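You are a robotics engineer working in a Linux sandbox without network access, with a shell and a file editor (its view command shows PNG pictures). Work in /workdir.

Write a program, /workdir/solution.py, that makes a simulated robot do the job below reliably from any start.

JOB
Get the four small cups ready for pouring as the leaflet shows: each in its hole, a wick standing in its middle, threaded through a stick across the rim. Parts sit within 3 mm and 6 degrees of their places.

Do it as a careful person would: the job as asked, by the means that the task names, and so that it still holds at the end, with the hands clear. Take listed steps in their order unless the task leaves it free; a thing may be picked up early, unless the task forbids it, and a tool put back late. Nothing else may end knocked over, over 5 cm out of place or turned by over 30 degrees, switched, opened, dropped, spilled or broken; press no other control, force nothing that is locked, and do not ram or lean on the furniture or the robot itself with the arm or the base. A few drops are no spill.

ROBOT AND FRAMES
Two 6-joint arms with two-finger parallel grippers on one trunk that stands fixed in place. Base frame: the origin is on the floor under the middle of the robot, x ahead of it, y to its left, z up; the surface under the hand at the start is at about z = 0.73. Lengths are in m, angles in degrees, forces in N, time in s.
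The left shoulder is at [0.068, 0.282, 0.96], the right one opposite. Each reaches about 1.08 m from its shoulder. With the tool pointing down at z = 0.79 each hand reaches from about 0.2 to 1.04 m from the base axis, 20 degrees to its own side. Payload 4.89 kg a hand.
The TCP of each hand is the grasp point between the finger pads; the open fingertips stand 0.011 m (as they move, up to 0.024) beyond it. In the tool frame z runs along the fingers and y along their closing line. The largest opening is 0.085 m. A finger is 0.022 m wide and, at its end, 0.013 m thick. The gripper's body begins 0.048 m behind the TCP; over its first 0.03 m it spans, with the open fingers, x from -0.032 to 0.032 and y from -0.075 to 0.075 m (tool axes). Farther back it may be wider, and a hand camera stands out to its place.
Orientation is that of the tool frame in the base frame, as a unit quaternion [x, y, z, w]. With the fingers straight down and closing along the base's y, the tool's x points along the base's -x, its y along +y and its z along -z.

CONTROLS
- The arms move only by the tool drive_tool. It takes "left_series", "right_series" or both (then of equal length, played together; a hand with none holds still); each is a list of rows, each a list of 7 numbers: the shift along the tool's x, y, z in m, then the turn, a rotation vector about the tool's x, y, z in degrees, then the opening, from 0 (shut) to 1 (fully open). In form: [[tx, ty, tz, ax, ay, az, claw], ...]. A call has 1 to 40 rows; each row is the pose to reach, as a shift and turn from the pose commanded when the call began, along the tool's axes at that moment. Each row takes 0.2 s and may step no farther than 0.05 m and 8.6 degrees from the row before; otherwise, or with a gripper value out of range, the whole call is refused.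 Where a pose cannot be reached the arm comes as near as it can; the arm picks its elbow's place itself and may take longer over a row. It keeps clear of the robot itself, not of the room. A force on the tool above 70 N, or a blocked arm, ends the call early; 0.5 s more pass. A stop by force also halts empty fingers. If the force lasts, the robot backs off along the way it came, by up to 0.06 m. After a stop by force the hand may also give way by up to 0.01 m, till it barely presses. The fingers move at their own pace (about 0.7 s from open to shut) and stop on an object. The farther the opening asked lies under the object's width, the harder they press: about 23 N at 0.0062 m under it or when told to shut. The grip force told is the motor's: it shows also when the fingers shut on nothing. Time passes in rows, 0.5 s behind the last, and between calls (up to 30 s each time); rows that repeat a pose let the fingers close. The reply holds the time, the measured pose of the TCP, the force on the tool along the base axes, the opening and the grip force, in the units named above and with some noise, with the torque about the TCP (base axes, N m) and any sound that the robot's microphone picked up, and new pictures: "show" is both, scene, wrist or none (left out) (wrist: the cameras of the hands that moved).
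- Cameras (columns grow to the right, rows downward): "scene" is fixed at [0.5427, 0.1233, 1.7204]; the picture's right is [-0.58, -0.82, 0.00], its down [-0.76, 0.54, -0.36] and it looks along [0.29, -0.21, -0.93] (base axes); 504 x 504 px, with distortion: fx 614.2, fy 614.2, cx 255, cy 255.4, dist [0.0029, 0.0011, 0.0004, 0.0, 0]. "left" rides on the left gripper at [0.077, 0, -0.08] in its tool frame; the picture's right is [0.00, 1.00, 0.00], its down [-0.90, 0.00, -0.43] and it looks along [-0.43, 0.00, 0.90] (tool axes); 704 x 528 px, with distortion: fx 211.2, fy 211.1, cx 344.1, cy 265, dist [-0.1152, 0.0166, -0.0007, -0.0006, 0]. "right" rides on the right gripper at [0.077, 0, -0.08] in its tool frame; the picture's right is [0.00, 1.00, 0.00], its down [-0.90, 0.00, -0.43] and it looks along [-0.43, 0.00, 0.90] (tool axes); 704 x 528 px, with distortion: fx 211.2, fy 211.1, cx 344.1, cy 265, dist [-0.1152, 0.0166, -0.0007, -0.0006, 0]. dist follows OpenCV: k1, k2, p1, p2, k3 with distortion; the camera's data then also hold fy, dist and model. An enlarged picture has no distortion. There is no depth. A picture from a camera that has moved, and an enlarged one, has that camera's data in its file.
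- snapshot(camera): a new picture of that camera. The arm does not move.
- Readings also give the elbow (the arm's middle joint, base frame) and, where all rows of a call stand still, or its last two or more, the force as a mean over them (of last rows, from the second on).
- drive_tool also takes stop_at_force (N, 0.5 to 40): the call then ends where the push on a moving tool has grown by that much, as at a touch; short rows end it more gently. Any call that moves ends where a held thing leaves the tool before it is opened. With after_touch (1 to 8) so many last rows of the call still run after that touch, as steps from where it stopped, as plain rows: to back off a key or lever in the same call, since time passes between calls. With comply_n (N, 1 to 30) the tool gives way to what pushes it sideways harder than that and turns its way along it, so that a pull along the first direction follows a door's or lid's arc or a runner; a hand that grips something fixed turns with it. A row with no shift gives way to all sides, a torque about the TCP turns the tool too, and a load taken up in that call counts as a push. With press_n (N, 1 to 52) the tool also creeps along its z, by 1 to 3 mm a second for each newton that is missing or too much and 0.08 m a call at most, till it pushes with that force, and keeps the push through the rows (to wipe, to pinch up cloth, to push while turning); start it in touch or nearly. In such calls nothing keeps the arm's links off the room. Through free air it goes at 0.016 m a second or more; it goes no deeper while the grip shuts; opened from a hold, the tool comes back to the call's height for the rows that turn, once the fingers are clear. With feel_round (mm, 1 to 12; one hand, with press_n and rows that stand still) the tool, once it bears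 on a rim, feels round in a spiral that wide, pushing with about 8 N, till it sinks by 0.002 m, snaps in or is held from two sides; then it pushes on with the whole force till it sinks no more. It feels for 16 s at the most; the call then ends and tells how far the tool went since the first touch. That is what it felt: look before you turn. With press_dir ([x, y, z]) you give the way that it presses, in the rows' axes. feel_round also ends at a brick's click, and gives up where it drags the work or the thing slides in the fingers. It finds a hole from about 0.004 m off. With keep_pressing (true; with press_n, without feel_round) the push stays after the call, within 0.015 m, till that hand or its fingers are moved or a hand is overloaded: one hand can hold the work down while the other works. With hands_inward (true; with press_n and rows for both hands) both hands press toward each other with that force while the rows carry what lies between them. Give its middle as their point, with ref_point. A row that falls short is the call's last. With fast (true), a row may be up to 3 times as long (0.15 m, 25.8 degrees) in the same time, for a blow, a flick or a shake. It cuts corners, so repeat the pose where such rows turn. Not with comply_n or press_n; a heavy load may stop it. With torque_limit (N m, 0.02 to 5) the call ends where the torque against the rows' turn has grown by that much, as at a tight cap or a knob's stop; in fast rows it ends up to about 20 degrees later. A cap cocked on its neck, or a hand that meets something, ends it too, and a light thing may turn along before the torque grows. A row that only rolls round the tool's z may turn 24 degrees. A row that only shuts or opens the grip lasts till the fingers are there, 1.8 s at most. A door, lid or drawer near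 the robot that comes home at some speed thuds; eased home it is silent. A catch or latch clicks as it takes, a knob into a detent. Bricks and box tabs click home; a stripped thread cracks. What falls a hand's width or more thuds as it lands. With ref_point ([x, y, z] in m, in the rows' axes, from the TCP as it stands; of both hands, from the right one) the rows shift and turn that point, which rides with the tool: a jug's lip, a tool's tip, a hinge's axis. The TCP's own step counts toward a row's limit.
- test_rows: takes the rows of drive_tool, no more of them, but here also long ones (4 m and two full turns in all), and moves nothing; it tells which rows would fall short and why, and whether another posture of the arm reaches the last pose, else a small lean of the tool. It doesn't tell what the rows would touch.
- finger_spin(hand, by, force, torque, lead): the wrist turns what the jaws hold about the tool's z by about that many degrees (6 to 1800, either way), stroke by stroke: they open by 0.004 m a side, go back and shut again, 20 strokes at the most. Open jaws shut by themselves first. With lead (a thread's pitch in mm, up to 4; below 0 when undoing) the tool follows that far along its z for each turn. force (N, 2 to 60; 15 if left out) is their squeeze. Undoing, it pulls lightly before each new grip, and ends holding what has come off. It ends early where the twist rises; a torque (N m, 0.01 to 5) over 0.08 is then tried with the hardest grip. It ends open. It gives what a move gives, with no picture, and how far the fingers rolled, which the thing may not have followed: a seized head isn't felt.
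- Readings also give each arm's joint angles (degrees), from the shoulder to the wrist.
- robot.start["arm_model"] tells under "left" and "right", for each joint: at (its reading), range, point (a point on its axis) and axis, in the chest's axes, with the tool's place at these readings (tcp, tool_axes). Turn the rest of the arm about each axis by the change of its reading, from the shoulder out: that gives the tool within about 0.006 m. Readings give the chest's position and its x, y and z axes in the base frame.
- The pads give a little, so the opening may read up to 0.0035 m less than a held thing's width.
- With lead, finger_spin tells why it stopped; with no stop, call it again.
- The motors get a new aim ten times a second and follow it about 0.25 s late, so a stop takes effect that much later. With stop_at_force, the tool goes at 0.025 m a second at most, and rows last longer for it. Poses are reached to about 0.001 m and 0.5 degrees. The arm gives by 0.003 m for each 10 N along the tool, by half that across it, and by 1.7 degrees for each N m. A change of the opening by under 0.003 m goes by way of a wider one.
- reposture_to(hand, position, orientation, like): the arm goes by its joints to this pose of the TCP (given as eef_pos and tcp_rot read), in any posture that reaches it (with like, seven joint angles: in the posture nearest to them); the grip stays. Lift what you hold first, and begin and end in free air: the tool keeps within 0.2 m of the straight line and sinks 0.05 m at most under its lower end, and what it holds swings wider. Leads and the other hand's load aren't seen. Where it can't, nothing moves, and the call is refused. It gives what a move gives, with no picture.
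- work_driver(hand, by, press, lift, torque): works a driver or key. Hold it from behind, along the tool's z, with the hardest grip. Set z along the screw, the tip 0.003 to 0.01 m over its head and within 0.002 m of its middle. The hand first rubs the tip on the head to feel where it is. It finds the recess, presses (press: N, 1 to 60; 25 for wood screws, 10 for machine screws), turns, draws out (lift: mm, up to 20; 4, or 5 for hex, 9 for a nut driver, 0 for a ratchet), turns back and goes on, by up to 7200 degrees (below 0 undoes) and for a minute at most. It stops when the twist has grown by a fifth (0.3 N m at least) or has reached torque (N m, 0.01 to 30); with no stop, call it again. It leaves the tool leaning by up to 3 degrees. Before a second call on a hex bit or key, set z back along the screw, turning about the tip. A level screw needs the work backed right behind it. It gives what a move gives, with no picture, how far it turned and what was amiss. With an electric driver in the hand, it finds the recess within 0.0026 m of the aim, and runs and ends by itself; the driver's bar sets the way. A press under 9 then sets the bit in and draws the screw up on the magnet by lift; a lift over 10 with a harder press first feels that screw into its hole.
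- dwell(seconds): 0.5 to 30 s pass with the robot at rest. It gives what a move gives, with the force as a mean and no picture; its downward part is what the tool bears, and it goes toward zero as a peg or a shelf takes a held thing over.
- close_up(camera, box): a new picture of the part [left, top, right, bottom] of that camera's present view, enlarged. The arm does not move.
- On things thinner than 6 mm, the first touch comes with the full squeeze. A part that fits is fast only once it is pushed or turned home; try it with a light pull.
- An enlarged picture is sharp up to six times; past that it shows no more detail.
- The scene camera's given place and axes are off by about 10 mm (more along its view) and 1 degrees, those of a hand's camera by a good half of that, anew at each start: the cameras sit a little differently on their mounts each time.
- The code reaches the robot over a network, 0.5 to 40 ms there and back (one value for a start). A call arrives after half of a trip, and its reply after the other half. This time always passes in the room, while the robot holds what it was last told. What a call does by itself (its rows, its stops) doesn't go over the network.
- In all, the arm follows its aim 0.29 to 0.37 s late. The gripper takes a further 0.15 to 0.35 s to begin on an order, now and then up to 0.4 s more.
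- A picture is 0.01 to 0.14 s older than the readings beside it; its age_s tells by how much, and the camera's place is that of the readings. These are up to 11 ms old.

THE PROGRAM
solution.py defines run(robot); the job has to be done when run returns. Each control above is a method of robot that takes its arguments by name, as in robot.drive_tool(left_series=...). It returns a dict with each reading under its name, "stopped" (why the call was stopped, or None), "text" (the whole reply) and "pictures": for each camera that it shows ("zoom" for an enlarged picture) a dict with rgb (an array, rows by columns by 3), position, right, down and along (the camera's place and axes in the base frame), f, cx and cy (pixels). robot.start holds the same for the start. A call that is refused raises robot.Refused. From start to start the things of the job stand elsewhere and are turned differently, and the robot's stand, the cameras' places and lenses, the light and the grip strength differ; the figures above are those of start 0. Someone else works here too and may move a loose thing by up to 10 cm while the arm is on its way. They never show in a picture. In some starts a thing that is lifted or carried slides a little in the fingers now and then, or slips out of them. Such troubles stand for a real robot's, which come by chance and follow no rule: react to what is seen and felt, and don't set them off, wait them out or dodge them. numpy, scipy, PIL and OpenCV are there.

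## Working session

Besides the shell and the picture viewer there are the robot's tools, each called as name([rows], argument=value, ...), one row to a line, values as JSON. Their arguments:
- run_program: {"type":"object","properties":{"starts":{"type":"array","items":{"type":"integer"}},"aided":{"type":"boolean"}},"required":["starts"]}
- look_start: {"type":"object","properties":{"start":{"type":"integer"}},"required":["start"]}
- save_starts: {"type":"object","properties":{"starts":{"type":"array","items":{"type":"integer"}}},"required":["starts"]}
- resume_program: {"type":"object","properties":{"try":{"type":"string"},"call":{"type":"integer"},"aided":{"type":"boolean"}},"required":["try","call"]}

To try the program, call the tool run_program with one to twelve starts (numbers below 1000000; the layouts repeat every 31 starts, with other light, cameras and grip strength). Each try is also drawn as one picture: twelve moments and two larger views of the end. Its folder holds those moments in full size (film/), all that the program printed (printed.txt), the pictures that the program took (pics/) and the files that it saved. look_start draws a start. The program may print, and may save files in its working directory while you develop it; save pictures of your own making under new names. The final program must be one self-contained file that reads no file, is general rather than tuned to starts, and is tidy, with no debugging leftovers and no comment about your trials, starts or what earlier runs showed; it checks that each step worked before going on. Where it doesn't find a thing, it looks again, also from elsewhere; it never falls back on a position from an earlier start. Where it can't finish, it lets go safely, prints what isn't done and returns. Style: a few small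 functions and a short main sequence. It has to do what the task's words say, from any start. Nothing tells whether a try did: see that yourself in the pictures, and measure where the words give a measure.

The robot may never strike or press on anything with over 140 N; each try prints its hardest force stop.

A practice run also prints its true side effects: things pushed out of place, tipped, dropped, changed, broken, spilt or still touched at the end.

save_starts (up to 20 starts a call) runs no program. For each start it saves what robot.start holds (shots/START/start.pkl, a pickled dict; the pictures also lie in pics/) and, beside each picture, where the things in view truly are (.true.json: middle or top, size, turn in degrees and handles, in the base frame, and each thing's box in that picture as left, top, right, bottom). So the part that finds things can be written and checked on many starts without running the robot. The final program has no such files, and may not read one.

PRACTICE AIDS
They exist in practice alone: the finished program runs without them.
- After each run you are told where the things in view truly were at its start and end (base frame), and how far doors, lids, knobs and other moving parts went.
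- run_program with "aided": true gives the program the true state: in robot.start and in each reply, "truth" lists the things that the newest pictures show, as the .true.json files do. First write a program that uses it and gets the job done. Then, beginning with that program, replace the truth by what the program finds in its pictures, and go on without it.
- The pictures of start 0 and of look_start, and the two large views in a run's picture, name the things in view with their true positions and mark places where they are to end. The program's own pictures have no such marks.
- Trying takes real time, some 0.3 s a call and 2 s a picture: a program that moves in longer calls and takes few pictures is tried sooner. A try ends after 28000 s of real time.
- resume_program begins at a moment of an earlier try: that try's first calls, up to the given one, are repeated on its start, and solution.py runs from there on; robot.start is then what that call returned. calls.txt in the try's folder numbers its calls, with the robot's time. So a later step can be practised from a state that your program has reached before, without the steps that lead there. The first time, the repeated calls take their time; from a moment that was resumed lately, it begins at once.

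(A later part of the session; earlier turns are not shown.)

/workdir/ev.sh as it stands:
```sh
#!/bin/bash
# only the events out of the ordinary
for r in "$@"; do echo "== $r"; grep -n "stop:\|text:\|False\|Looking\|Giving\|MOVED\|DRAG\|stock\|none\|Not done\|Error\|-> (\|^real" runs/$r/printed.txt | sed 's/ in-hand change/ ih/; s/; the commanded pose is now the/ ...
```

run_program(starts=[32,38,39,42,49,51,61,57], aided=true)

```text
start 32: the program ran to its end; ended at 758 s after 413 calls; force stops 0; side effects: none; picture: runs/021_start32/film.png
truly, at the start (base frame, m): small paper cup middle [0.929, -0.094, 0.761], turned 177.0 degrees; long wick middle [0.72, 0.195, 0.784], turned 0.0 degrees; drilled craft stick middle [0.658, -0.361, 0.737], turned -116.0 degrees; small paper cup middle [0.845, 0.07, 0.77], turned 40.0 degrees; long wick middle [0.763, 0.147, 0.784], turned 0.0 degrees; drilled craft stick middle [0.769, -0.389, 0.732], turned 178.0 degrees; small paper cup middle [0.92, -0.242, 0.761], turned -103.0 degrees; long wick middle [0.806, 0.195, 0.784], turned 0.0 degrees; drilled craft stick middle [0.809, -0.31, 0.752], turned -90.0 degrees; small paper cup middle [0.845, -0.013, 0.77], turned 120.0 degrees; long wick middle [0.849, 0.147, 0.784], turned 0.0 degrees; drilled craft stick middle [0.934, -0.38, 0.732], turned -133.0 degrees; polka dot cup holder middle [0.737, -0.055, 0.753], turned -90.0 degrees; cup board middle [0.785, -0.07, 0.74], turned -90.0 degrees
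truly, at the end (base frame, m): small paper cup middle [0.737, 0.069, 0.778], turned -169.0 degrees; long wick middle [0.736, -0.18, 0.797], turned -27.0 degrees; drilled craft stick middle [0.736, -0.014, 0.811], turned -180.0 degrees; small paper cup middle [0.737, -0.014, 0.778], turned 43.0 degrees; long wick middle [0.738, -0.097, 0.797], turned -11.0 degrees; drilled craft stick middle [0.737, -0.18, 0.811], turned 180.0 degrees; small paper cup middle [0.738, -0.097, 0.778], turned -88.0 degrees; long wick middle [0.737, 0.07, 0.797], turned -12.0 degrees; drilled craft stick middle [0.737, 0.071, 0.811], turned -180.0 degrees; small paper cup middle [0.736, -0.18, 0.778], turned 120.0 degrees; long wick middle [0.736, -0.013, 0.797], turned -11.0 degrees; drilled craft stick middle [0.738, -0.097, 0.811], turned 180.0 degrees
2 -0.5] true y180.0 t0
    see  yellow cup [114, 115] True 0.53/0.62 (737.4 -177.8 745.2 y30.2 t2.5) err [ 0.9  1.  -1.8] true y120.0 t0
    see  wick [114, 115] True 0.73 (736.2 -179.5 752.0 y-44.7 t0.0) err [0.2 0.5 0. ] true y-27.0 t0
  => yellow cup 3 True [0.1 0.3] old
  => wick 3 True [-0.5 -0.2] old
  => stick 3 True [ 0.8 -0.5] new
    see  holder [116, 117] True 0.83 (736.6 -55.0 766.9 y-0.0 t0.0) err [-0.4 -0.  -0.1] true y-90.0 t0
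    see  stick [116, 117] True 0.74/0.77 (737.4 70.9 810.4 y0.1 t0.0) err [ 0.4 -0.1 -0.6] true y-180.0 t0
    see  orange cup [116, 117] True 0.67 (737.0 69.6 746.9 y30.1 t0.0) err [ 0.   0.6 -0.1] true y-169.0 t0
    see  wick [116, 117] True 0.80 (737.1 70.4 751.9 y-30.2 t0.0) err [ 0.1  0.4 -0.1] true y-12.0 t0
  => orange cup 0 True [0.4 0.2] old
  => wick 0 True [0.4 1. ] old
  => stick 0 True [1.7 1.4] old
    see  holder [118, 119] True 0.82 (736.7 -55.1 766.9 y0.0 t0.0) err [-0.3 -0.1 -0.1] true y-90.0 t0
    see  stick [118, 119] True 0.73/0.75 (735.0 -13.7 810.4 y0.0 t0.0) err [-1.   0.3 -0.6] true y-180.0 t0
    see  green cup [118, 119] True 0.53/0.60 (736.7 -13.1 746.9 y-30.2 t0.0) err [-0.3  0.9 -0.1] true y43.0 t0
    see  wick [118, 119] True 0.73 (735.6 -13.3 751.9 y-29.8 t0.0) err [-0.4 -0.3 -0.1] true y-11.0 t0
  => green cup 1 True [0.1 0.6] old
  => wick 1 True [-1.   0.3] old
  => stick 1 True [-0.7 -0. ] old
    see  holder [120, 121] True 0.84 (736.7 -55.0 766.9 y-0.0 t0.0) err [-0.3  0.  -0.1] true y-90.0 t0
    see  stick [120, 121] True 0.72/0.77 (737.3 -96.8 810.5 y-0.4 t0.0) err [-0.7  0.2 -0.5] true y180.0 t0
    see  blue cup [120, 121] True 0.67 (737.7 -97.1 747.0 y29.7 t0.0) err [-0.3 -0.1 -0. ] true y-88.0 t0
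    see  wick [120, 121] True 0.70 (737.5 -96.6 752.0 y-30.1 t0.0) err [-0.5  0.4 -0. ] true y-11.0 t0
  => blue cup 2 True [ 1.  -0.6] old
  => wick 2 True [ 0.8 -0.1] old
  => stick 2 True [ 1.6 -0.3] old
    see  holder [122, 123] True 0.83 (736.8 -54.7 766.9 y0.0 t0.0) err [-0.2  0.3 -0.1] true y-90.0 t0
    see  stick [122, 123] True 0.71/0.76 (736.9 -179.6 810.5 y-0.0 t0.0) err [-0.1  0.4 -0.5] true y180.0 t0
    see  yellow cup [122, 123] True 0.54/0.63 (737.0 -178.4 745.4 y30.2 t1.4) err [ 0.8  0.9 -1.6] true y120.0 t0
    see  wick [122, 123] True 0.75 (736.3 -179.3 752.0 y-44.7 t0.0) err [0.3 0.7 0. ] true y-27.0 t0
  => yellow cup 3 True [-0.1  0.1] old
  => wick 3 True [-0.6 -0.1] old
  => stick 3 True [ 0.9 -0.4] old
real 1012 cpu 67 clock 758 calls 413 pictures 124

start 38: the program ran to its end; ended at 420 s after 238 calls; force stops 0; side effects: none; picture: runs/021_start38/film.png
truly, at the start (base frame, m): small paper cup middle [0.845, -0.047, 0.77], turned 0.0 degrees; long wick middle [0.72, 0.245, 0.784], turned 0.0 degrees; drilled craft stick middle [0.679, -0.308, 0.74], turned 175.0 degrees; small paper cup middle [0.845, 0.119, 0.77], turned 40.0 degrees; long wick middle [0.763, 0.197, 0.784], turned 0.0 degrees; drilled craft stick middle [0.693, -0.258, 0.74], turned -17.0 degrees; small paper cup middle [0.923, -0.142, 0.761], turned -113.0 degrees; long wick middle [0.806, 0.245, 0.784], turned 0.0 degrees; drilled craft stick middle [0.917, -0.279, 0.732], turned -106.0 degrees; small paper cup middle [0.845, 0.036, 0.77], turned 120.0 degrees; long wick middle [0.849, 0.197, 0.784], turned 0.0 degrees; drilled craft stick middle [0.895, -0.245, 0.739], turned 48.0 degrees; polka dot cup holder middle [0.737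, -0.005, 0.753], turned -90.0 degrees
truly, at the end (base frame, m): small paper cup middle [0.736, 0.12, 0.778], turned 5.0 degrees; long wick middle [0.72, 0.245, 0.784], turned 0.0 degrees; drilled craft stick middle [0.679, -0.308, 0.74], turned 175.0 degrees; small paper cup middle [0.736, 0.037, 0.778], turned 42.0 degrees; long wick middle [0.763, 0.197, 0.784], turned 0.0 degrees; drilled craft stick middle [0.693, -0.258, 0.74], turned -17.0 degrees; small paper cup middle [0.923, -0.142, 0.761], turned -113.0 degrees; long wick middle [0.806, 0.245, 0.784], turned 0.0 degrees; drilled craft stick middle [0.917, -0.279, 0.732], turned -106.0 degrees; small paper cup middle [0.845, 0.036, 0.77], turned 120.0 degrees; long wick middle [0.849, 0.197, 0.784], turned 0.0 degrees; drilled craft stick middle [0.895, -0.245, 0.739], turned 48.0 degrees
  0.7] true y-17.0 t0
    found stick (895.6 -245.0 737.9 y47.6 t11.1) err [ 0.6 -0.  -1.1] true y48.0 t12
    found wick (805.9 244.9 738.4 y0.0 t0.3) err [-0.1 -0.3 -0.6] true y0.0 t0
    found wick (762.8 197.2 738.7 y0.0 t0.2) err [-0.   0.3 -0.3] true y0.0 t0
    found wick (848.5 197.0 738.8 y-0.0 t0.7) err [-0.   0.2 -0.2] true y0.0 t0
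    found wick (719.5 245.1 738.6 y0.0 t0.6) err [-0.  -0.  -0.4] true y0.0 t0
    see  wick [77, 78] True 0.24/0.78 (806.0 245.3 738.5 y0.0 t0.1) err [ 0.1  0.2 -0.5] true y0.0 t0
    see  wick [79, 80] True 0.78 (762.9 197.0 738.2 y0.0 t0.1) err [ 0.   0.  -0.8] true y0.0 t0
    see  wick [81, 82] True 0.78 (849.1 197.0 738.4 y-0.0 t0.1) err [ 0.1 -0.1 -0.6] true y0.0 t0
    see  wick [83, 84] True 0.84 (720.0 245.1 738.4 y0.0 t0.1) err [ 0.   0.  -0.6] true y0.0 t0
  stock 37s views 65 call 209 missing [0, 0, 0]
    see  green cup [85, 86] True 0.79 (845.3 119.4 738.6 y0.0 t0.2) err [ 0.2  0.4 -0.4] true y40.0 t0
  plan 0s c1.3 left green cup -> 1 grip [ 0.  0. 62.] open 73 yaw/lean -30 10 -> -30 10 call 213
    see  green cup [87] True 0.74 (844.8 119.4 738.9 y0.0 t0.0) err [-0.2  0.4 -0.1] true y40.0 t0
      stop: stopped in row 10 (left hand): the held thing left the tool; the commanded pose is now the [844.9 120.2 801.2] [-0.8, 0.7, 1.5]
    picked w54.4 f1.5 vs plan [-0.8  0.1  0.3]
    see held green cup [88] True 0.68 (844.8 121.3 855.5 y-30.2 t0.2) err [ 0.7  0.3 -0.5] true y42.0 t0 in-hand change [-0.3  0.1  0.6] [ 0.1 -0.2  0.2] w54.4
    see held green cup [89] True 0.71 (738.6 35.8 777.7 y-30.0 t0.3) err [ 1.4 -1.1 -1.3] true y42.0 t0 in-hand change [-0.7 -0.   0.3] [ 0.  -0.4 -0.2] w54.4
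    see  holder [89] False 0.27 (736.3 -5.0 766.9 y-0.2 t0.0) err [-0.7  0.  -0.1] true y-90.0 t0
    release at [ 0.5  0.1 -2.4] no touch call 228
    see  holder [90, 91] False 0.40 (736.3 -5.0 766.9 y-0.2 t0.0) err [-0.7  0.  -0.1] true y-90.0 t0
Giving up: the holder is not where it was.
Not done: the wick at the orange cup's hole.
Not done: the stick at the orange cup's hole.
Not done: the cup at the green cup's hole.
Not done: the wick at the green cup's hole.
Not done: the stick at the green cup's hole.
Not done: the cup at the blue cup's hole.
Not done: the wick at the blue cup's hole.
Not done: the stick at the blue cup's hole.
Not done: the cup at the yellow cup's hole.
Not done: the wick at the yellow cup's hole.
Not done: the stick at the yellow cup's hole.
real 673 cpu 113 clock 420 calls 238 pictures 92

start 39: the program ran to its end; ended at 1077 s after 601 calls; force stops 0; side effects: none; picture: runs/021_start39/film.png
truly, at the start (base frame, m): small paper cup middle [0.845, -0.046, 0.77], turned 0.0 degrees; long wick middle [0.72, 0.245, 0.784], turned 0.0 degrees; drilled craft stick middle [0.666, -0.28, 0.736], turned 79.0 degrees; small paper cup middle [0.845, 0.12, 0.77], turned 40.0 degrees; long wick middle [0.763, 0.197, 0.784], turned 0.0 degrees; drilled craft stick middle [0.898, -0.263, 0.738], turned -107.0 degrees; small paper cup middle [0.888, -0.148, 0.77], turned 72.0 degrees; long wick middle [0.806, 0.245, 0.784], turned 0.0 degrees; drilled craft stick middle [0.889, -0.331, 0.738], turned -10.0 degrees; small paper cup middle [0.845, 0.037, 0.77], turned 120.0 degrees; long wick middle [0.849, 0.197, 0.784], turned 0.0 degrees; drilled craft stick middle [0.857, -0.26, 0.752], turned -90.0 degrees
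truly, at the end (base frame, m): small paper cup middle [0.737, 0.12, 0.778], turned 19.0 degrees; long wick middle [0.737, -0.128, 0.797], turned -25.0 degrees; drilled craft stick middle [0.8, 0.076, 0.76], turned 163.0 degrees; small paper cup middle [0.736, 0.037, 0.778], turned 47.0 degrees; long wick middle [0.737, 0.121, 0.797], turned -4.0 degrees; drilled craft stick middle [0.898, -0.263, 0.738], turned -107.0 degrees; small paper cup middle [0.736, -0.047, 0.778], turned 86.0 degrees; long wick middle [0.736, -0.047, 0.797], turned -13.0 degrees; drilled craft stick middle [0.889, -0.331, 0.738], turned -9.0 degrees; small paper cup middle [0.737, -0.129, 0.778], turned 109.0 degrees; long wick middle [0.736, 0.037, 0.797], turned -12.0 degrees; drilled craft stick middle [0.736, 0.121, 0.811], turned 180.0 degrees
True [-0.   1.2] old
  => stick 0 True [0.7 1.8] old
    see  holder [180, 181] True 0.72 (736.6 -5.1 767.2 y-0.3 t0.0) err [-0.4 -0.1  0.2] true y-90.0 t0
    see  green cup [180, 181] True 0.61/0.64 (736.1 36.5 747.3 y-30.1 t0.0) err [ 0.1 -0.5  0.3] true y47.0 t0
    see  wick [180, 181] True 0.70 (736.2 36.5 752.3 y-30.2 t0.0) err [ 0.2 -0.5  0.3] true y-12.0 t0
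  => green cup 1 True [-0.7  0.1] old
  => wick 1 True [-0.7  0.1] old
    see  holder [182, 183] True 0.70 (737.0 -4.6 767.2 y-0.4 t0.0) err [0.  0.4 0.2] true y-90.0 t0
    see  blue cup [182, 183] True 0.62/0.64 (736.2 -47.2 747.3 y29.6 t0.0) err [ 0.2 -0.2  0.3] true y86.0 t0
    see  wick [182, 183] True 0.69 (735.7 -47.0 752.3 y-30.4 t0.0) err [-0.3 -0.   0.3] true y-13.0 t0
  => blue cup 2 True [-0.5 -1.1] old
  => wick 2 True [-1.  -0.9] old
    see  holder [184, 185] True 0.76 (737.3 -4.5 767.2 y-0.2 t0.0) err [0.3 0.5 0.2] true y-90.0 t0
    see  yellow cup [184, 185] True 0.63 (737.1 -129.2 747.4 y-44.9 t0.0) err [ 0.1 -0.2  0.4] true y109.0 t0
    see  wick [184, 185] True 0.69 (736.8 -128.2 752.4 y-45.3 t0.0) err [-0.2 -0.2  0.4] true y-25.0 t0
  => yellow cup 3 True [ 0.2 -0.1] old
  => wick 3 True [-0.1  0.9] old
    found stick (649.7 -322.6 731.7 y-67.2 t1.0) err [-0.3 -0.6 -0.3] true y113.0 t180
    found stick (889.8 -331.4 737.2 y-9.0 t17.5) err [ 0.8 -0.4 -0.8] true y-9.0 t24
    found stick (898.4 -263.7 737.4 y74.0 t14.3) err [ 0.4 -0.7 -0.6] true y-107.0 t18
  stock 25s views 186 call 578 missing [0, 0, 0]
    see  stick [198, 199] True 0.91 (649.2 -322.3 732.4 y-66.7 t1.8) err [-0.8 -0.3  0.4] true y113.0 t180
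  plan 0s c2.4 right stick -> 1 grip [-7.6  0.  23.7] open 28 yaw/lean -67 8 -> -0 8 call 582
    see  stick [200] True 0.93 (649.6 -322.2 731.7 y-67.3 t0.0) err [-0.4 -0.2 -0.3] true y113.0 t180
    picked w18.2 f21.2 vs plan [-1.   0.   0.1]
    see held stick [201] True 0.88 (645.9 -324.5 860.3 y-67.2 t0.4) err [-0.1 -0.5 -0.7] true y113.0 t179 in-hand change [-1.3 -0.   1. ] [ 0.3 -0.3  0.4] w18.2
      stop: stopped in row 6 (right hand): the held thing left the tool; the commanded pose is now the [775.2  64.9 892. ] [0.2, -0.1, 0.4]
Giving up: the right hand was stopped: stopped in row 6 (right hand): the held thing left the tool; the commanded pose is now the measured one.
Not done: the stick at the green cup's hole.
Not done: the stick at the blue cup's hole.
Not done: the stick at the yellow cup's hole.
real 1614 cpu 269 clock 1077 calls 600 pictures 203

start 42: the program ran to its end; ended at 1102 s after 588 calls; force stops 0; side effects: none; picture: runs/021_start42/film.png
truly, at the start (base frame, m): small paper cup middle [0.895, -0.146, 0.77], turned 0.0 degrees; long wick middle [0.77, 0.145, 0.784], turned 0.0 degrees; drilled craft stick middle [0.711, -0.371, 0.737], turned 49.0 degrees; small paper cup middle [0.895, 0.02, 0.77], turned 40.0 degrees; long wick middle [0.813, 0.097, 0.784], turned 0.0 degrees; drilled craft stick middle [0.958, -0.25, 0.732], turned -85.0 degrees; small paper cup middle [0.895, -0.229, 0.77], turned 80.0 degrees; long wick middle [0.856, 0.145, 0.784], turned 0.0 degrees; drilled craft stick middle [0.711, -0.437, 0.732], turned -104.0 degrees; small paper cup middle [0.895, -0.063, 0.77], turned 120.0 degrees; long wick middle [0.899, 0.097, 0.784], turned 0.0 degrees; drilled craft stick middle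 [0.999, -0.391, 0.732], turned -169.0 degrees; polka dot cup holder middle [0.787, -0.105, 0.753], turned -90.0 degrees
truly, at the end (base frame, m): small paper cup middle [0.787, 0.02, 0.778], turned 5.0 degrees; long wick middle [0.787, -0.063, 0.797], turned -12.0 degrees; drilled craft stick middle [0.787, 0.019, 0.811], turned 0.0 degrees; small paper cup middle [0.786, -0.063, 0.778], turned 41.0 degrees; long wick middle [0.787, 0.019, 0.797], turned -3.0 degrees; drilled craft stick middle [0.958, -0.25, 0.732], turned -85.0 degrees; small paper cup middle [0.786, -0.147, 0.778], turned 95.0 degrees; long wick middle [0.787, -0.146, 0.797], turned -27.0 degrees; drilled craft stick middle [0.787, -0.146, 0.811], turned 180.0 degrees; small paper cup middle [0.787, -0.229, 0.778], turned 120.0 degrees; long wick middle [0.787, -0.229, 0.797], turned -29.0 degrees; drilled craft stick middle [0.788, -0.063, 0.811], turned -180.0 degrees
 True [-0.3  0. ] old
  => wick 3 True [-0.5  0.8] old
    found stick (958.4 -250.3 731.2 y-85.2 t1.3) err [ 0.4 -0.3 -0.8] true y-85.0 t0
  stock 1s views 190 call 541 missing [0, 0, 0]
  plan none 6s
Looking again: no stick is found that can be taken.
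    see  holder [202, 203] True 0.85 (787.1 -105.0 766.9 y-0.1 t0.0) err [ 0.1  0.  -0.1] true y-90.0 t0
    see  stick [202, 203] True 0.73/0.74 (788.0 19.7 810.4 y-0.2 t0.0) err [ 1.   0.7 -0.6] true y0.0 t0
    see  orange cup [202, 203] True 0.71 (787.4 19.8 746.9 y30.1 t0.0) err [ 0.4 -0.2 -0.1] true y5.0 t0
    see  wick [202, 203] True 0.76 (786.8 19.4 751.9 y-30.0 t0.0) err [-0.2  0.4 -0.1] true y-3.0 t0
  => orange cup 0 True [0.1 0.3] old
  => wick 0 True [-0.4 -0.1] old
  => stick 0 True [1.7 0.2] old
    see  holder [204, 205] True 0.85 (787.6 -105.2 766.9 y-0.1 t0.0) err [ 0.6 -0.2 -0.1] true y-90.0 t0
    see  stick [204, 205] True 0.77 (788.7 -63.0 810.5 y0.1 t0.0) err [ 0.7  0.  -0.5] true y-180.0 t0
    see  green cup [204, 205] True 0.72 (786.6 -63.1 747.0 y-30.4 t0.0) err [ 0.6 -0.1 -0. ] true y41.0 t0
    see  wick [204, 205] True 0.73 (787.1 -63.4 752.0 y-30.1 t0.0) err [ 0.1 -0.4 -0. ] true y-12.0 t0
  => green cup 1 True [-1.1  0.6] old
  => wick 1 True [-0.5  0.2] old
  => stick 1 True [2.1 0.7] old
    see  holder [206, 207] True 0.87 (787.5 -104.9 766.9 y-0.1 t0.0) err [ 0.5  0.1 -0.1] true y-90.0 t0
    see  stick [206, 207] True 0.71/0.75 (787.1 -145.8 810.5 y-0.4 t0.0) err [ 0.1  0.2 -0.5] true y180.0 t0
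    see  blue cup [206, 207] True 0.67 (786.7 -146.6 747.0 y29.9 t0.0) err [0.7 0.4 0. ] true y95.0 t0
    see  wick [206, 207] True 0.73 (786.7 -146.3 752.0 y-45.2 t0.0) err [-0.3 -0.3  0. ] true y-27.0 t0
  => blue cup 2 True [-0.8 -0.1] old
  => wick 2 True [-0.8  0.1] old
  => stick 2 True [0.6 0.6] old
    see  holder [208, 209] True 0.78 (787.7 -105.0 766.9 y0.0 t0.0) err [ 0.7  0.  -0.1] true y-90.0 t0
    see  yellow cup [208, 209] True 0.69 (787.0 -229.1 747.0 y29.9 t0.0) err [ 0.  -0.1  0. ] true y120.0 t0
    see  wick [208, 209] True 0.76 (786.9 -228.5 752.0 y-45.2 t0.0) err [-0.1  0.5  0. ] true y-29.0 t0
  => yellow cup 3 True [-0.7  0.3] old
  => wick 3 True [-0.8  1. ] old
    found stick (958.0 -250.5 731.4 y-84.7 t1.4) err [ 0.  -0.5 -0.6] true y-85.0 t0
  stock 2s views 210 call 584 missing [0, 0, 0]
  plan none 6s
Giving up: no stick is found that can be taken.
Not done: the stick at the yellow cup's hole.
real 1848 cpu 459 clock 1102 calls 588 pictures 222

start 49: the program ran to its end; ended at 798 s after 449 calls; force stops 0; side effects: none; picture: runs/021_start49/film.png
truly, at the start (base frame, m): small paper cup middle [0.845, -0.096, 0.77], turned 0.0 degrees; long wick middle [0.72, 0.195, 0.784], turned 0.0 degrees; drilled craft stick middle [0.71, -0.325, 0.742], turned -1.0 degrees; small paper cup middle [0.849, 0.045, 0.77], turned 105.0 degrees; long wick middle [0.763, 0.147, 0.784], turned 0.0 degrees; drilled craft stick middle [0.888, -0.271, 0.74], turned -22.0 degrees; small paper cup middle [0.845, -0.179, 0.77], turned 80.0 degrees; long wick middle [0.806, 0.195, 0.784], turned 0.0 degrees; drilled craft stick middle [0.709, -0.37, 0.74], turned -45.0 degrees; small paper cup middle [0.933, -0.101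, 0.761], turned 90.0 degrees; long wick middle [0.849, 0.147, 0.784], turned 0.0 degrees; drilled craft stick middle [0.847, -0.426, 0.732], turned 5.0 degrees; polka dot cup holder middle [0.737, -0.055, 0.753], turned -90.0 degrees; cup board middle [0.785, -0.07, 0.74], turned -90.0 degrees
truly, at the end (base frame, m): small paper cup middle [0.737, 0.069, 0.778], turned 1.0 degrees; long wick middle [0.737, -0.014, 0.797], turned -12.0 degrees; drilled craft stick middle [0.737, -0.179, 0.811], turned 0.0 degrees; small paper cup middle [0.736, -0.013, 0.778], turned 101.0 degrees; long wick middle [0.737, 0.07, 0.797], turned -12.0 degrees; drilled craft stick middle [0.737, -0.013, 0.811], turned 0.0 degrees; small paper cup middle [0.736, -0.096, 0.778], turned 93.0 degrees; long wick middle [0.737, -0.179, 0.797], turned -27.0 degrees; drilled craft stick middle [0.736, -0.097, 0.811], turned 0.0 degrees; small paper cup middle [0.737, -0.179, 0.778], turned 105.0 degrees; long wick middle [0.736, -0.097, 0.797], turned -12.0 degrees; drilled craft stick middle [0.737, 0.07, 0.811], turned -1.0 degrees
6 y-0.1 t0.0) err [-0.3  0.6 -0.4] true y0.0 t0
    see  yellow cup [136, 137] True 0.64 (736.8 -178.9 747.1 y29.9 t0.0) err [-0.2  0.1  0.1] true y105.0 t0
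    see  wick [136, 137] True 0.70 (736.5 -178.6 752.1 y-45.0 t0.0) err [-0.5  0.4  0.1] true y-27.0 t0
  => yellow cup 3 True [-0.  0.] old
  => wick 3 True [-0.4  0.4] old
  => stick 3 True [0.8 0.6] new
    see  holder [138, 139] True 0.81 (736.7 -55.0 766.9 y-0.1 t0.0) err [-0.3  0.  -0.1] true y-90.0 t0
    see  stick [138, 139] True 0.74/0.75 (736.7 70.6 810.5 y-0.5 t0.0) err [-0.3  0.6 -0.5] true y-1.0 t0
    see  orange cup [138, 139] True 0.67 (737.1 69.9 747.0 y30.2 t0.0) err [ 0.1  0.9 -0. ] true y1.0 t0
    see  wick [138, 139] True 0.71 (736.6 69.9 752.0 y-30.3 t0.0) err [-0.4 -0.1 -0. ] true y-12.0 t0
  => orange cup 0 True [0.2 0.4] old
  => wick 0 True [-0.3  0.4] old
  => stick 0 True [0.7 1.1] old
    see  holder [140, 141] True 0.82 (736.9 -54.9 766.9 y-0.0 t0.0) err [-0.2  0.1 -0.1] true y-90.0 t0
    see  stick [140, 141] True 0.75/0.77 (736.4 -12.8 810.5 y-0.3 t0.0) err [-0.6  0.2 -0.5] true y0.0 t0
    see  green cup [140, 141] True 0.67 (736.1 -13.1 747.0 y-30.1 t0.0) err [ 0.1 -0.1  0. ] true y101.0 t0
    see  wick [140, 141] True 0.70 (736.6 -13.5 752.0 y-30.2 t0.0) err [-0.4  0.5  0. ] true y-12.0 t0
  => green cup 1 True [-0.8  0.3] old
  => wick 1 True [-0.3 -0.1] old
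  => stick 1 True [0.5 0.7] old
    see  holder [142, 143] True 0.77 (737.2 -54.6 766.9 y-0.0 t0.0) err [ 0.1  0.4 -0.1] true y-90.0 t0
    see  stick [142, 143] True 0.73/0.75 (735.8 -96.2 810.6 y-0.3 t0.0) err [-0.2  0.8 -0.4] true y0.0 t0
    see  blue cup [142, 143] True 0.63 (736.6 -95.8 747.1 y29.8 t0.0) err [0.6 0.2 0.1] true y93.0 t0
    see  wick [142, 143] True 0.68 (736.2 -96.7 752.1 y-29.8 t0.0) err [0.2 0.3 0.1] true y-12.0 t0
  => blue cup 2 True [-0.5  0.3] old
  => wick 2 True [-0.9 -0.6] old
  => stick 2 True [-0.3 -0.1] old
    see  holder [144, 145] True 0.76 (736.8 -54.5 766.9 y-0.0 t0.0) err [-0.2  0.4 -0.1] true y-90.0 t0
    see  stick [144, 145] True 0.69/0.76 (736.5 -178.5 810.6 y-0.0 t0.0) err [-0.5  0.5 -0.4] true y0.0 t0
    see  yellow cup [144, 145] True 0.66 (736.5 -179.0 747.1 y29.9 t0.0) err [-0.5  0.   0.1] true y105.0 t0
    see  wick [144, 145] True 0.67 (736.5 -178.9 752.1 y-45.0 t0.0) err [-0.5  0.1  0.1] true y-27.0 t0
  => yellow cup 3 True [-0.3  0.1] old
  => wick 3 True [-0.3  0.2] old
  => stick 3 True [0.7 0.6] old
real 1127 cpu 80 clock 798 calls 449 pictures 146

start 51: the program ran to its end; ended at 1373 s after 702 calls; force stops 0; side effects: none; picture: runs/021_start51/film.png
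truly, at the start (base frame, m): small paper cup middle [0.895, -0.146, 0.77], turned 0.0 degrees; long wick middle [0.77, 0.145, 0.784], turned 0.0 degrees; drilled craft stick middle [0.777, -0.47, 0.732], turned 54.0 degrees; small paper cup middle [0.895, 0.02, 0.77], turned 40.0 degrees; long wick middle [0.813, 0.097, 0.784], turned 0.0 degrees; drilled craft stick middle [0.918, -0.422, 0.74], turned 61.0 degrees; small paper cup middle [0.935, -0.245, 0.77], turned 155.0 degrees; long wick middle [0.856, 0.145, 0.784], turned 0.0 degrees; drilled craft stick middle [0.828, -0.356, 0.74], turned -177.0 degrees; small paper cup middle [0.895, -0.063, 0.77], turned 120.0 degrees; long wick middle [0.899, 0.097, 0.784], turned 0.0 degrees; drilled craft stick middle [0.97, -0.369, 0.737], turned 154.0 degrees; polka dot cup holder middle [0.787, -0.105, 0.753], turned -90.0 degrees; cup board middle [0.835, -0.12, 0.74], turned -90.0 degrees
truly, at the end (base frame, m): small paper cup middle [0.787, 0.019, 0.778], turned 2.0 degrees; long wick middle [0.787, -0.23, 0.797], turned -30.0 degrees; drilled craft stick middle [0.787, 0.02, 0.811], turned 0.0 degrees; small paper cup middle [0.788, -0.064, 0.778], turned 46.0 degrees; long wick middle [0.788, 0.02, 0.797], turned -4.0 degrees; drilled craft stick middle [0.787, -0.147, 0.811], turned 0.0 degrees; small paper cup middle [0.786, -0.146, 0.778], turned 170.0 degrees; long wick middle [0.789, -0.063, 0.797], turned -12.0 degrees; drilled craft stick middle [0.893, -0.365, 0.74], turned -178.0 degrees; small paper cup middle [0.786, -0.23, 0.778], turned 120.0 degrees; long wick middle [0.786, -0.146, 0.797], turned -27.0 degrees; drilled craft stick middle [0.789, -0.063, 0.811], turned -180.0 degrees
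nd change [ 0.3  0.  -0.2] [-0.2  0.1  0.1] w17.9
    see  wick [217, 218] True 0.84 (785.5 -146.2 751.9 y-45.0 t0.1) err [-0.5 -0.3 -0.1] true y-27.0 t0
    see held stick [219] True 0.88 (785.6 -146.3 856.0 y-0.0 t0.6) err [-0.4 -0.3 -0. ] true y0.0 t0 in-hand change [-0.6 -0.   0.5] [-0.7 -0.3 -0.1] w17.9
    release at [ 1.3 -0.4 -0.1] no touch call 649
    see  holder [220, 221] True 0.84 (786.9 -104.7 767.4 y0.1 t0.0) err [-0.1  0.3  0.4] true y-90.0 t0
    see  stick [220, 221] True 0.73/0.78 (786.2 -146.8 811.0 y0.2 t0.0) err [-0.8  0.2 -0. ] true y0.0 t0
    see  blue cup [220, 221] True 0.69 (785.7 -146.4 747.5 y29.9 t0.0) err [-0.3 -0.4  0.5] true y170.0 t0
    see  wick [220, 221] True 0.74 (785.6 -146.4 752.5 y-45.0 t0.0) err [-0.4 -0.4  0.5] true y-27.0 t0
  => blue cup 2 True [-1.3 -0.2] old
  => wick 2 True [-1.4 -0.2] old
  => stick 2 True [ 0.2 -0.6] new
    see  stick [222, 223] True 0.88 (828.2 -356.2 740.3 y2.7 t5.3) err [ 0.2 -0.2  0.3] true y-177.0 t0
  DRAG right (828.2 -356.2 742.0 y2.7 t5.3) -> (898.1 -352.9 740.9 y2.7 t0.0) (np.float64(92.68411604950387), array([ 0.,  0., -0.])) call 659
    see  stick [224] True 0.66 (827.4 -356.4 742.0 y2.9 t5.3) err [-0.6 -0.4  2. ] true y-177.0 t0
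    see  stick [225, 226] True 0.64 (866.5 -354.4 740.2 y2.6 t3.0) err [5.5 0.6 0.2] true y-177.0 t0
  DRAG right (866.5 -354.4 741.4 y2.6 t3.0) -> (891.5 -353.3 740.9 y2.6 t0.0) (np.float64(92.5920011960453), array([ 0.,  0., -0.])) call 670
    see  stick [227] True 0.71 (861.7 -354.8 741.4 y2.7 t3.0) err [0.7 0.2 1.4] true y-177.0 t0
    see  stick [228, 229] True 0.87 (861.1 -354.7 740.6 y2.5 t5.5) err [0.1 0.3 0.6] true y-177.0 t0
  DRAG right (861.1 -354.7 741.9 y2.5 t5.5) -> (906.1 -352.7 740.9 y2.5 t0.0) (np.float64(92.518709314633), array([ 0.,  0., -0.])) call 678
    see  stick [230] True 0.68 (860.9 -354.5 741.9 y2.7 t5.5) err [-0.1  0.5  1.9] true y-177.0 t0
    see  stick [231, 232] True 0.87 (882.9 -353.7 740.0 y2.8 t2.2) err [-0.1  0.3 -0. ] true y-177.0 t0
  DRAG right (882.9 -353.7 740.9 y2.8 t0.0) -> (901.4 -370.5 740.9 y2.8 t0.0) (np.float64(-87.18628536529759), array([-0., -0.,  0.])) call 688
    see  stick [233] True 0.89 (883.0 -353.6 740.9 y2.8 t0.0) err [0.  0.4 0.9] true y-177.0 t0
    see  stick [234, 235] False 0.44 (901.4 -370.5 740.9 y2.8 t0.0) err [ 8.4 -5.5  0.9] true y-178.0 t0
Giving up: the stick is not where it was.
Not done: the stick at the yellow cup's hole.
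real 1893 cpu 210 clock 1373 calls 702 pictures 236

start 61: the program ran to its end; ended at 1103 s after 589 calls; force stops 0; side effects: none; picture: runs/021_start61/film.png
truly, at the start (base frame, m): small paper cup middle [0.895, 0.004, 0.77], turned 0.0 degrees; long wick middle [0.77, 0.295, 0.784], turned 0.0 degrees; drilled craft stick middle [0.707, -0.25, 0.736], turned -111.0 degrees; small paper cup middle [0.895, 0.17, 0.77], turned 40.0 degrees; long wick middle [0.813, 0.247, 0.784], turned 0.0 degrees; drilled craft stick middle [0.792, -0.157, 0.74], turned 164.0 degrees; small paper cup middle [0.895, -0.079, 0.77], turned 80.0 degrees; long wick middle [0.856, 0.295, 0.784], turned 0.0 degrees; drilled craft stick middle [0.823, -0.29, 0.738], turned 122.0 degrees; small paper cup middle [0.895, 0.087, 0.77], turned 120.0 degrees; long wick middle [0.899, 0.247, 0.784], turned 0.0 degrees; drilled craft stick middle [0.969, -0.235, 0.737], turned -139.0 degrees; polka dot cup holder middle [0.787, 0.045, 0.753], turned -90.0 degrees; cup board middle [0.835, 0.03, 0.74], turned -90.0 degrees
truly, at the end (base frame, m): small paper cup middle [0.786, 0.169, 0.778], turned 13.0 degrees; long wick middle [0.787, 0.003, 0.797], turned -12.0 degrees; drilled craft stick middle [0.787, 0.086, 0.811], turned -180.0 degrees; small paper cup middle [0.787, 0.085, 0.778], turned 43.0 degrees; long wick middle [0.786, 0.17, 0.797], turned 7.0 degrees; drilled craft stick middle [0.756, -0.161, 0.74], turned 174.0 degrees; small paper cup middle [0.786, 0.003, 0.778], turned 95.0 degrees; long wick middle [0.786, -0.079, 0.797], turned -11.0 degrees; drilled craft stick middle [0.787, 0.17, 0.811], turned -180.0 degrees; small paper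 cup middle [0.787, -0.079, 0.778], turned 103.0 degrees; long wick middle [0.786, 0.086, 0.797], turned -3.0 degrees; drilled craft stick middle [0.786, 0.003, 0.811], turned 180.0 degrees
. ] old
    see  holder [164, 165] True 0.85 (786.5 44.9 767.0 y-0.1 t0.0) err [-0.5 -0.1  0. ] true y-90.0 t0
    see  stick [164, 165] True 0.77 (785.8 86.0 810.6 y0.4 t0.0) err [-1.2 -0.  -0.4] true y-180.0 t0
    see  green cup [164, 165] True 0.73 (786.2 85.1 747.1 y-29.9 t0.0) err [-0.8  0.1  0.1] true y43.0 t0
    see  wick [164, 165] True 0.73 (785.8 86.0 752.1 y-30.0 t0.0) err [-0.2  0.   0.1] true y-3.0 t0
  => green cup 1 True [-0.4 -1.3] old
  => wick 1 True [-0.7 -0.4] old
  => stick 1 True [ 0.3 -0.4] old
    see  holder [166, 167] True 0.89 (786.8 45.1 767.0 y0.0 t0.0) err [-0.2  0.1  0. ] true y-90.0 t0
    see  stick [166, 167] True 0.75/0.77 (785.8 2.8 810.6 y0.0 t0.0) err [-0.2 -0.2 -0.4] true y180.0 t0
    see  blue cup [166, 167] True 0.71 (786.0 3.2 747.1 y29.7 t0.0) err [-0.   0.2  0.1] true y95.0 t0
    see  wick [166, 167] True 0.68 (786.5 3.1 752.1 y-30.0 t0.0) err [-0.5  0.1  0.1] true y-12.0 t0
  => blue cup 2 True [-0.8 -0.4] old
  => wick 2 True [-0.2 -0.4] old
  => stick 2 True [-0.  -0.8] old
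    see  holder [168, 169] True 0.85 (786.6 45.0 767.0 y-0.0 t0.0) err [-0.4  0.   0. ] true y-90.0 t0
    see  yellow cup [168, 169] True 0.68 (786.4 -79.1 747.2 y-30.0 t0.0) err [-0.6 -0.1  0.2] true y103.0 t0
    see  wick [168, 169] True 0.75 (785.3 -79.4 752.2 y-30.1 t0.0) err [-0.7 -0.4  0.2] true y-11.0 t0
  => yellow cup 3 True [-0.2  0.4] old
  => wick 3 True [-1.3  0.1] old
    found stick (783.6 -153.1 740.5 y-6.3 t0.5) err [-0.4 -0.1  0.5] true y174.0 t0
  stock 2s views 170 call 558 missing [0, 0, 0]
    see  stick [182, 183] True 0.89 (783.8 -152.8 739.9 y-5.9 t1.6) err [-0.2  0.2 -0.1] true y174.0 t0
  DRAG right (783.8 -152.8 740.5 y-5.9 t0.0) -> (739.0 -148.2 740.5 y-5.9 t0.0) (np.float64(84.06835756658832), array([ 0., -0.,  0.])) call 563
    see  stick [184] True 0.90 (783.7 -153.2 740.5 y-6.1 t0.0) err [-0.3 -0.2  0.5] true y174.0 t0
    see  stick [185, 186] True 0.92 (767.5 -150.9 738.7 y-6.5 t1.2) err [ 0.5 -0.9 -1.3] true y174.0 t0
  DRAG right (767.5 -150.9 740.5 y-6.5 t0.0) -> (747.9 -166.5 740.5 y-6.5 t0.0) (np.float64(83.46336608133726), array([ 0., -0.,  0.])) call 574
    see  stick [187] True 0.90 (766.7 -150.9 740.5 y-6.2 t0.0) err [-0.3 -0.9  0.5] true y174.0 t0
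    see  stick [188, 189] False 0.46 (747.9 -166.5 740.5 y-6.5 t0.0) err [-8.1 -5.5  0.5] true y174.0 t0
Giving up: the stick is not where it was.
Not done: the stick at the yellow cup's hole.
real 1555 cpu 168 clock 1103 calls 589 pictures 190

start 57: the program ran to its end; ended at 1046 s after 562 calls; force stops 0; side effects: none; picture: runs/021_start57/film.png
truly, at the start (base frame, m): small paper cup middle [0.845, 0.004, 0.77], turned 0.0 degrees; long wick middle [0.72, 0.295, 0.784], turned 0.0 degrees; drilled craft stick middle [0.708, -0.285, 0.732], turned -1.0 degrees; small paper cup middle [0.845, 0.17, 0.77], turned 40.0 degrees; long wick middle [0.763, 0.247, 0.784], turned 0.0 degrees; drilled craft stick middle [0.674, -0.229, 0.739], turned -60.0 degrees; small paper cup middle [0.845, -0.079, 0.77], turned 80.0 degrees; long wick middle [0.806, 0.295, 0.784], turned 0.0 degrees; drilled craft stick middle [0.846, -0.153, 0.74], turned 14.0 degrees; small paper cup middle [0.929, 0.034, 0.761], turned -95.0 degrees; long wick middle [0.849, 0.247, 0.784], turned 0.0 degrees; drilled craft stick middle [0.995, -0.244, 0.732], turned 135.0 degrees; polka dot cup holder middle [0.737, 0.045, 0.753], turned -90.0 degrees
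truly, at the end (base frame, m): small paper cup middle [0.736, 0.169, 0.778], turned 12.0 degrees; long wick middle [0.737, -0.079, 0.797], turned -11.0 degrees; drilled craft stick middle [0.739, -0.079, 0.811], turned 0.0 degrees; small paper cup middle [0.738, 0.086, 0.778], turned 23.0 degrees; long wick middle [0.737, 0.004, 0.797], turned -11.0 degrees; drilled craft stick middle [0.736, 0.169, 0.811], turned 0.0 degrees; small paper cup middle [0.737, 0.003, 0.778], turned 83.0 degrees; long wick middle [0.737, 0.086, 0.797], turned -2.0 degrees; drilled craft stick middle [0.738, 0.086, 0.811], turned 0.0 degrees; small paper cup middle [0.737, -0.079, 0.778], turned -90.0 degrees; long wick middle [0.736, 0.169, 0.797], turned 3.0 degrees; drilled craft stick middle [0.738, 0.004, 0.811], turned 180.0 degrees
6 y0.1 t0.0) err [-0.8 -0.2 -0.4] true y0.0 t0
    see  yellow cup [172, 173] True 0.55/0.60 (737.0 -79.1 747.1 y-29.8 t0.0) err [-0.  -0.1  0.1] true y-90.0 t0
    see  wick [172, 173] True 0.78 (737.0 -78.8 752.1 y-30.1 t0.0) err [0.  0.2 0.1] true y-11.0 t0
  => yellow cup 3 True [-0.1  0.2] old
  => wick 3 True [-0.   0.4] old
  => stick 3 True [2.1 0.1] new
    see  holder [174, 175] True 0.75 (736.8 45.0 766.9 y0.1 t0.0) err [-0.2  0.  -0.1] true y-90.0 t0
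    see  stick [174, 175] True 0.79 (735.9 169.1 810.5 y0.2 t0.0) err [-0.1  0.1 -0.5] true y0.0 t0
    see  orange cup [174, 175] True 0.68 (736.0 168.8 747.0 y-14.9 t0.0) err [-0.  -0.2 -0. ] true y12.0 t0
    see  wick [174, 175] True 0.72 (735.5 169.4 752.0 y-15.0 t0.0) err [-0.5  0.4 -0. ] true y3.0 t0
  => orange cup 0 True [-0.7 -0.8] old
  => wick 0 True [-1.1 -0.1] old
  => stick 0 True [ 0.3 -0.4] old
    see  holder [176, 177] True 0.67 (736.8 45.2 766.9 y0.0 t0.0) err [-0.2  0.2 -0.1] true y-90.0 t0
    see  stick [176, 177] True 0.75/0.77 (738.1 85.8 810.5 y-0.0 t0.0) err [ 0.1 -0.2 -0.5] true y0.0 t0
    see  green cup [176, 177] True 0.59/0.61 (737.5 85.9 747.0 y-29.7 t0.0) err [-0.5 -0.1 -0. ] true y23.0 t0
    see  wick [176, 177] True 0.76 (737.0 86.0 752.0 y-30.1 t0.0) err [-0.  0. -0.] true y-2.0 t0
  => green cup 1 True [ 0.7 -0.8] old
  => wick 1 True [ 0.2 -0.6] old
  => stick 1 True [ 2.3 -0.8] old
    see  holder [178, 179] True 0.74 (736.7 45.3 766.9 y-0.0 t0.0) err [-0.3  0.3 -0.1] true y-90.0 t0
    see  stick [178, 179] True 0.74/0.77 (737.8 4.4 810.5 y0.1 t0.0) err [-0.2  0.4 -0.5] true y180.0 t0
    see  blue cup [178, 179] True 0.59/0.59 (736.8 3.2 747.0 y30.2 t0.0) err [-0.2  0.2  0. ] true y83.0 t0
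    see  wick [178, 179] True 0.75 (736.1 4.0 752.0 y-29.9 t0.0) err [-0.9 -0.   0. ] true y-11.0 t0
  => blue cup 2 True [ 0.  -0.6] old
  => wick 2 True [-0.6  0.2] old
  => stick 2 True [2.  0.6] old
    see  holder [180, 181] True 0.66 (736.5 45.4 766.9 y0.1 t0.0) err [-0.5  0.4 -0.1] true y-90.0 t0
    see  stick [180, 181] True 0.72/0.78 (737.8 -78.9 810.6 y0.0 t0.0) err [-1.2  0.1 -0.4] true y0.0 t0
    see  yellow cup [180, 181] True 0.57/0.63 (736.6 -79.0 747.1 y-29.8 t0.0) err [-0.4 -0.   0.1] true y-90.0 t0
    see  wick [180, 181] True 0.76 (736.9 -78.9 752.1 y-30.1 t0.0) err [-0.1  0.1  0.1] true y-11.0 t0
  => yellow cup 3 True [-0.   0.1] old
  => wick 3 True [0.2 0.2] old
  => stick 3 True [2.1 0.2] old
real 1450 cpu 171 clock 1046 calls 562 pictures 182
```

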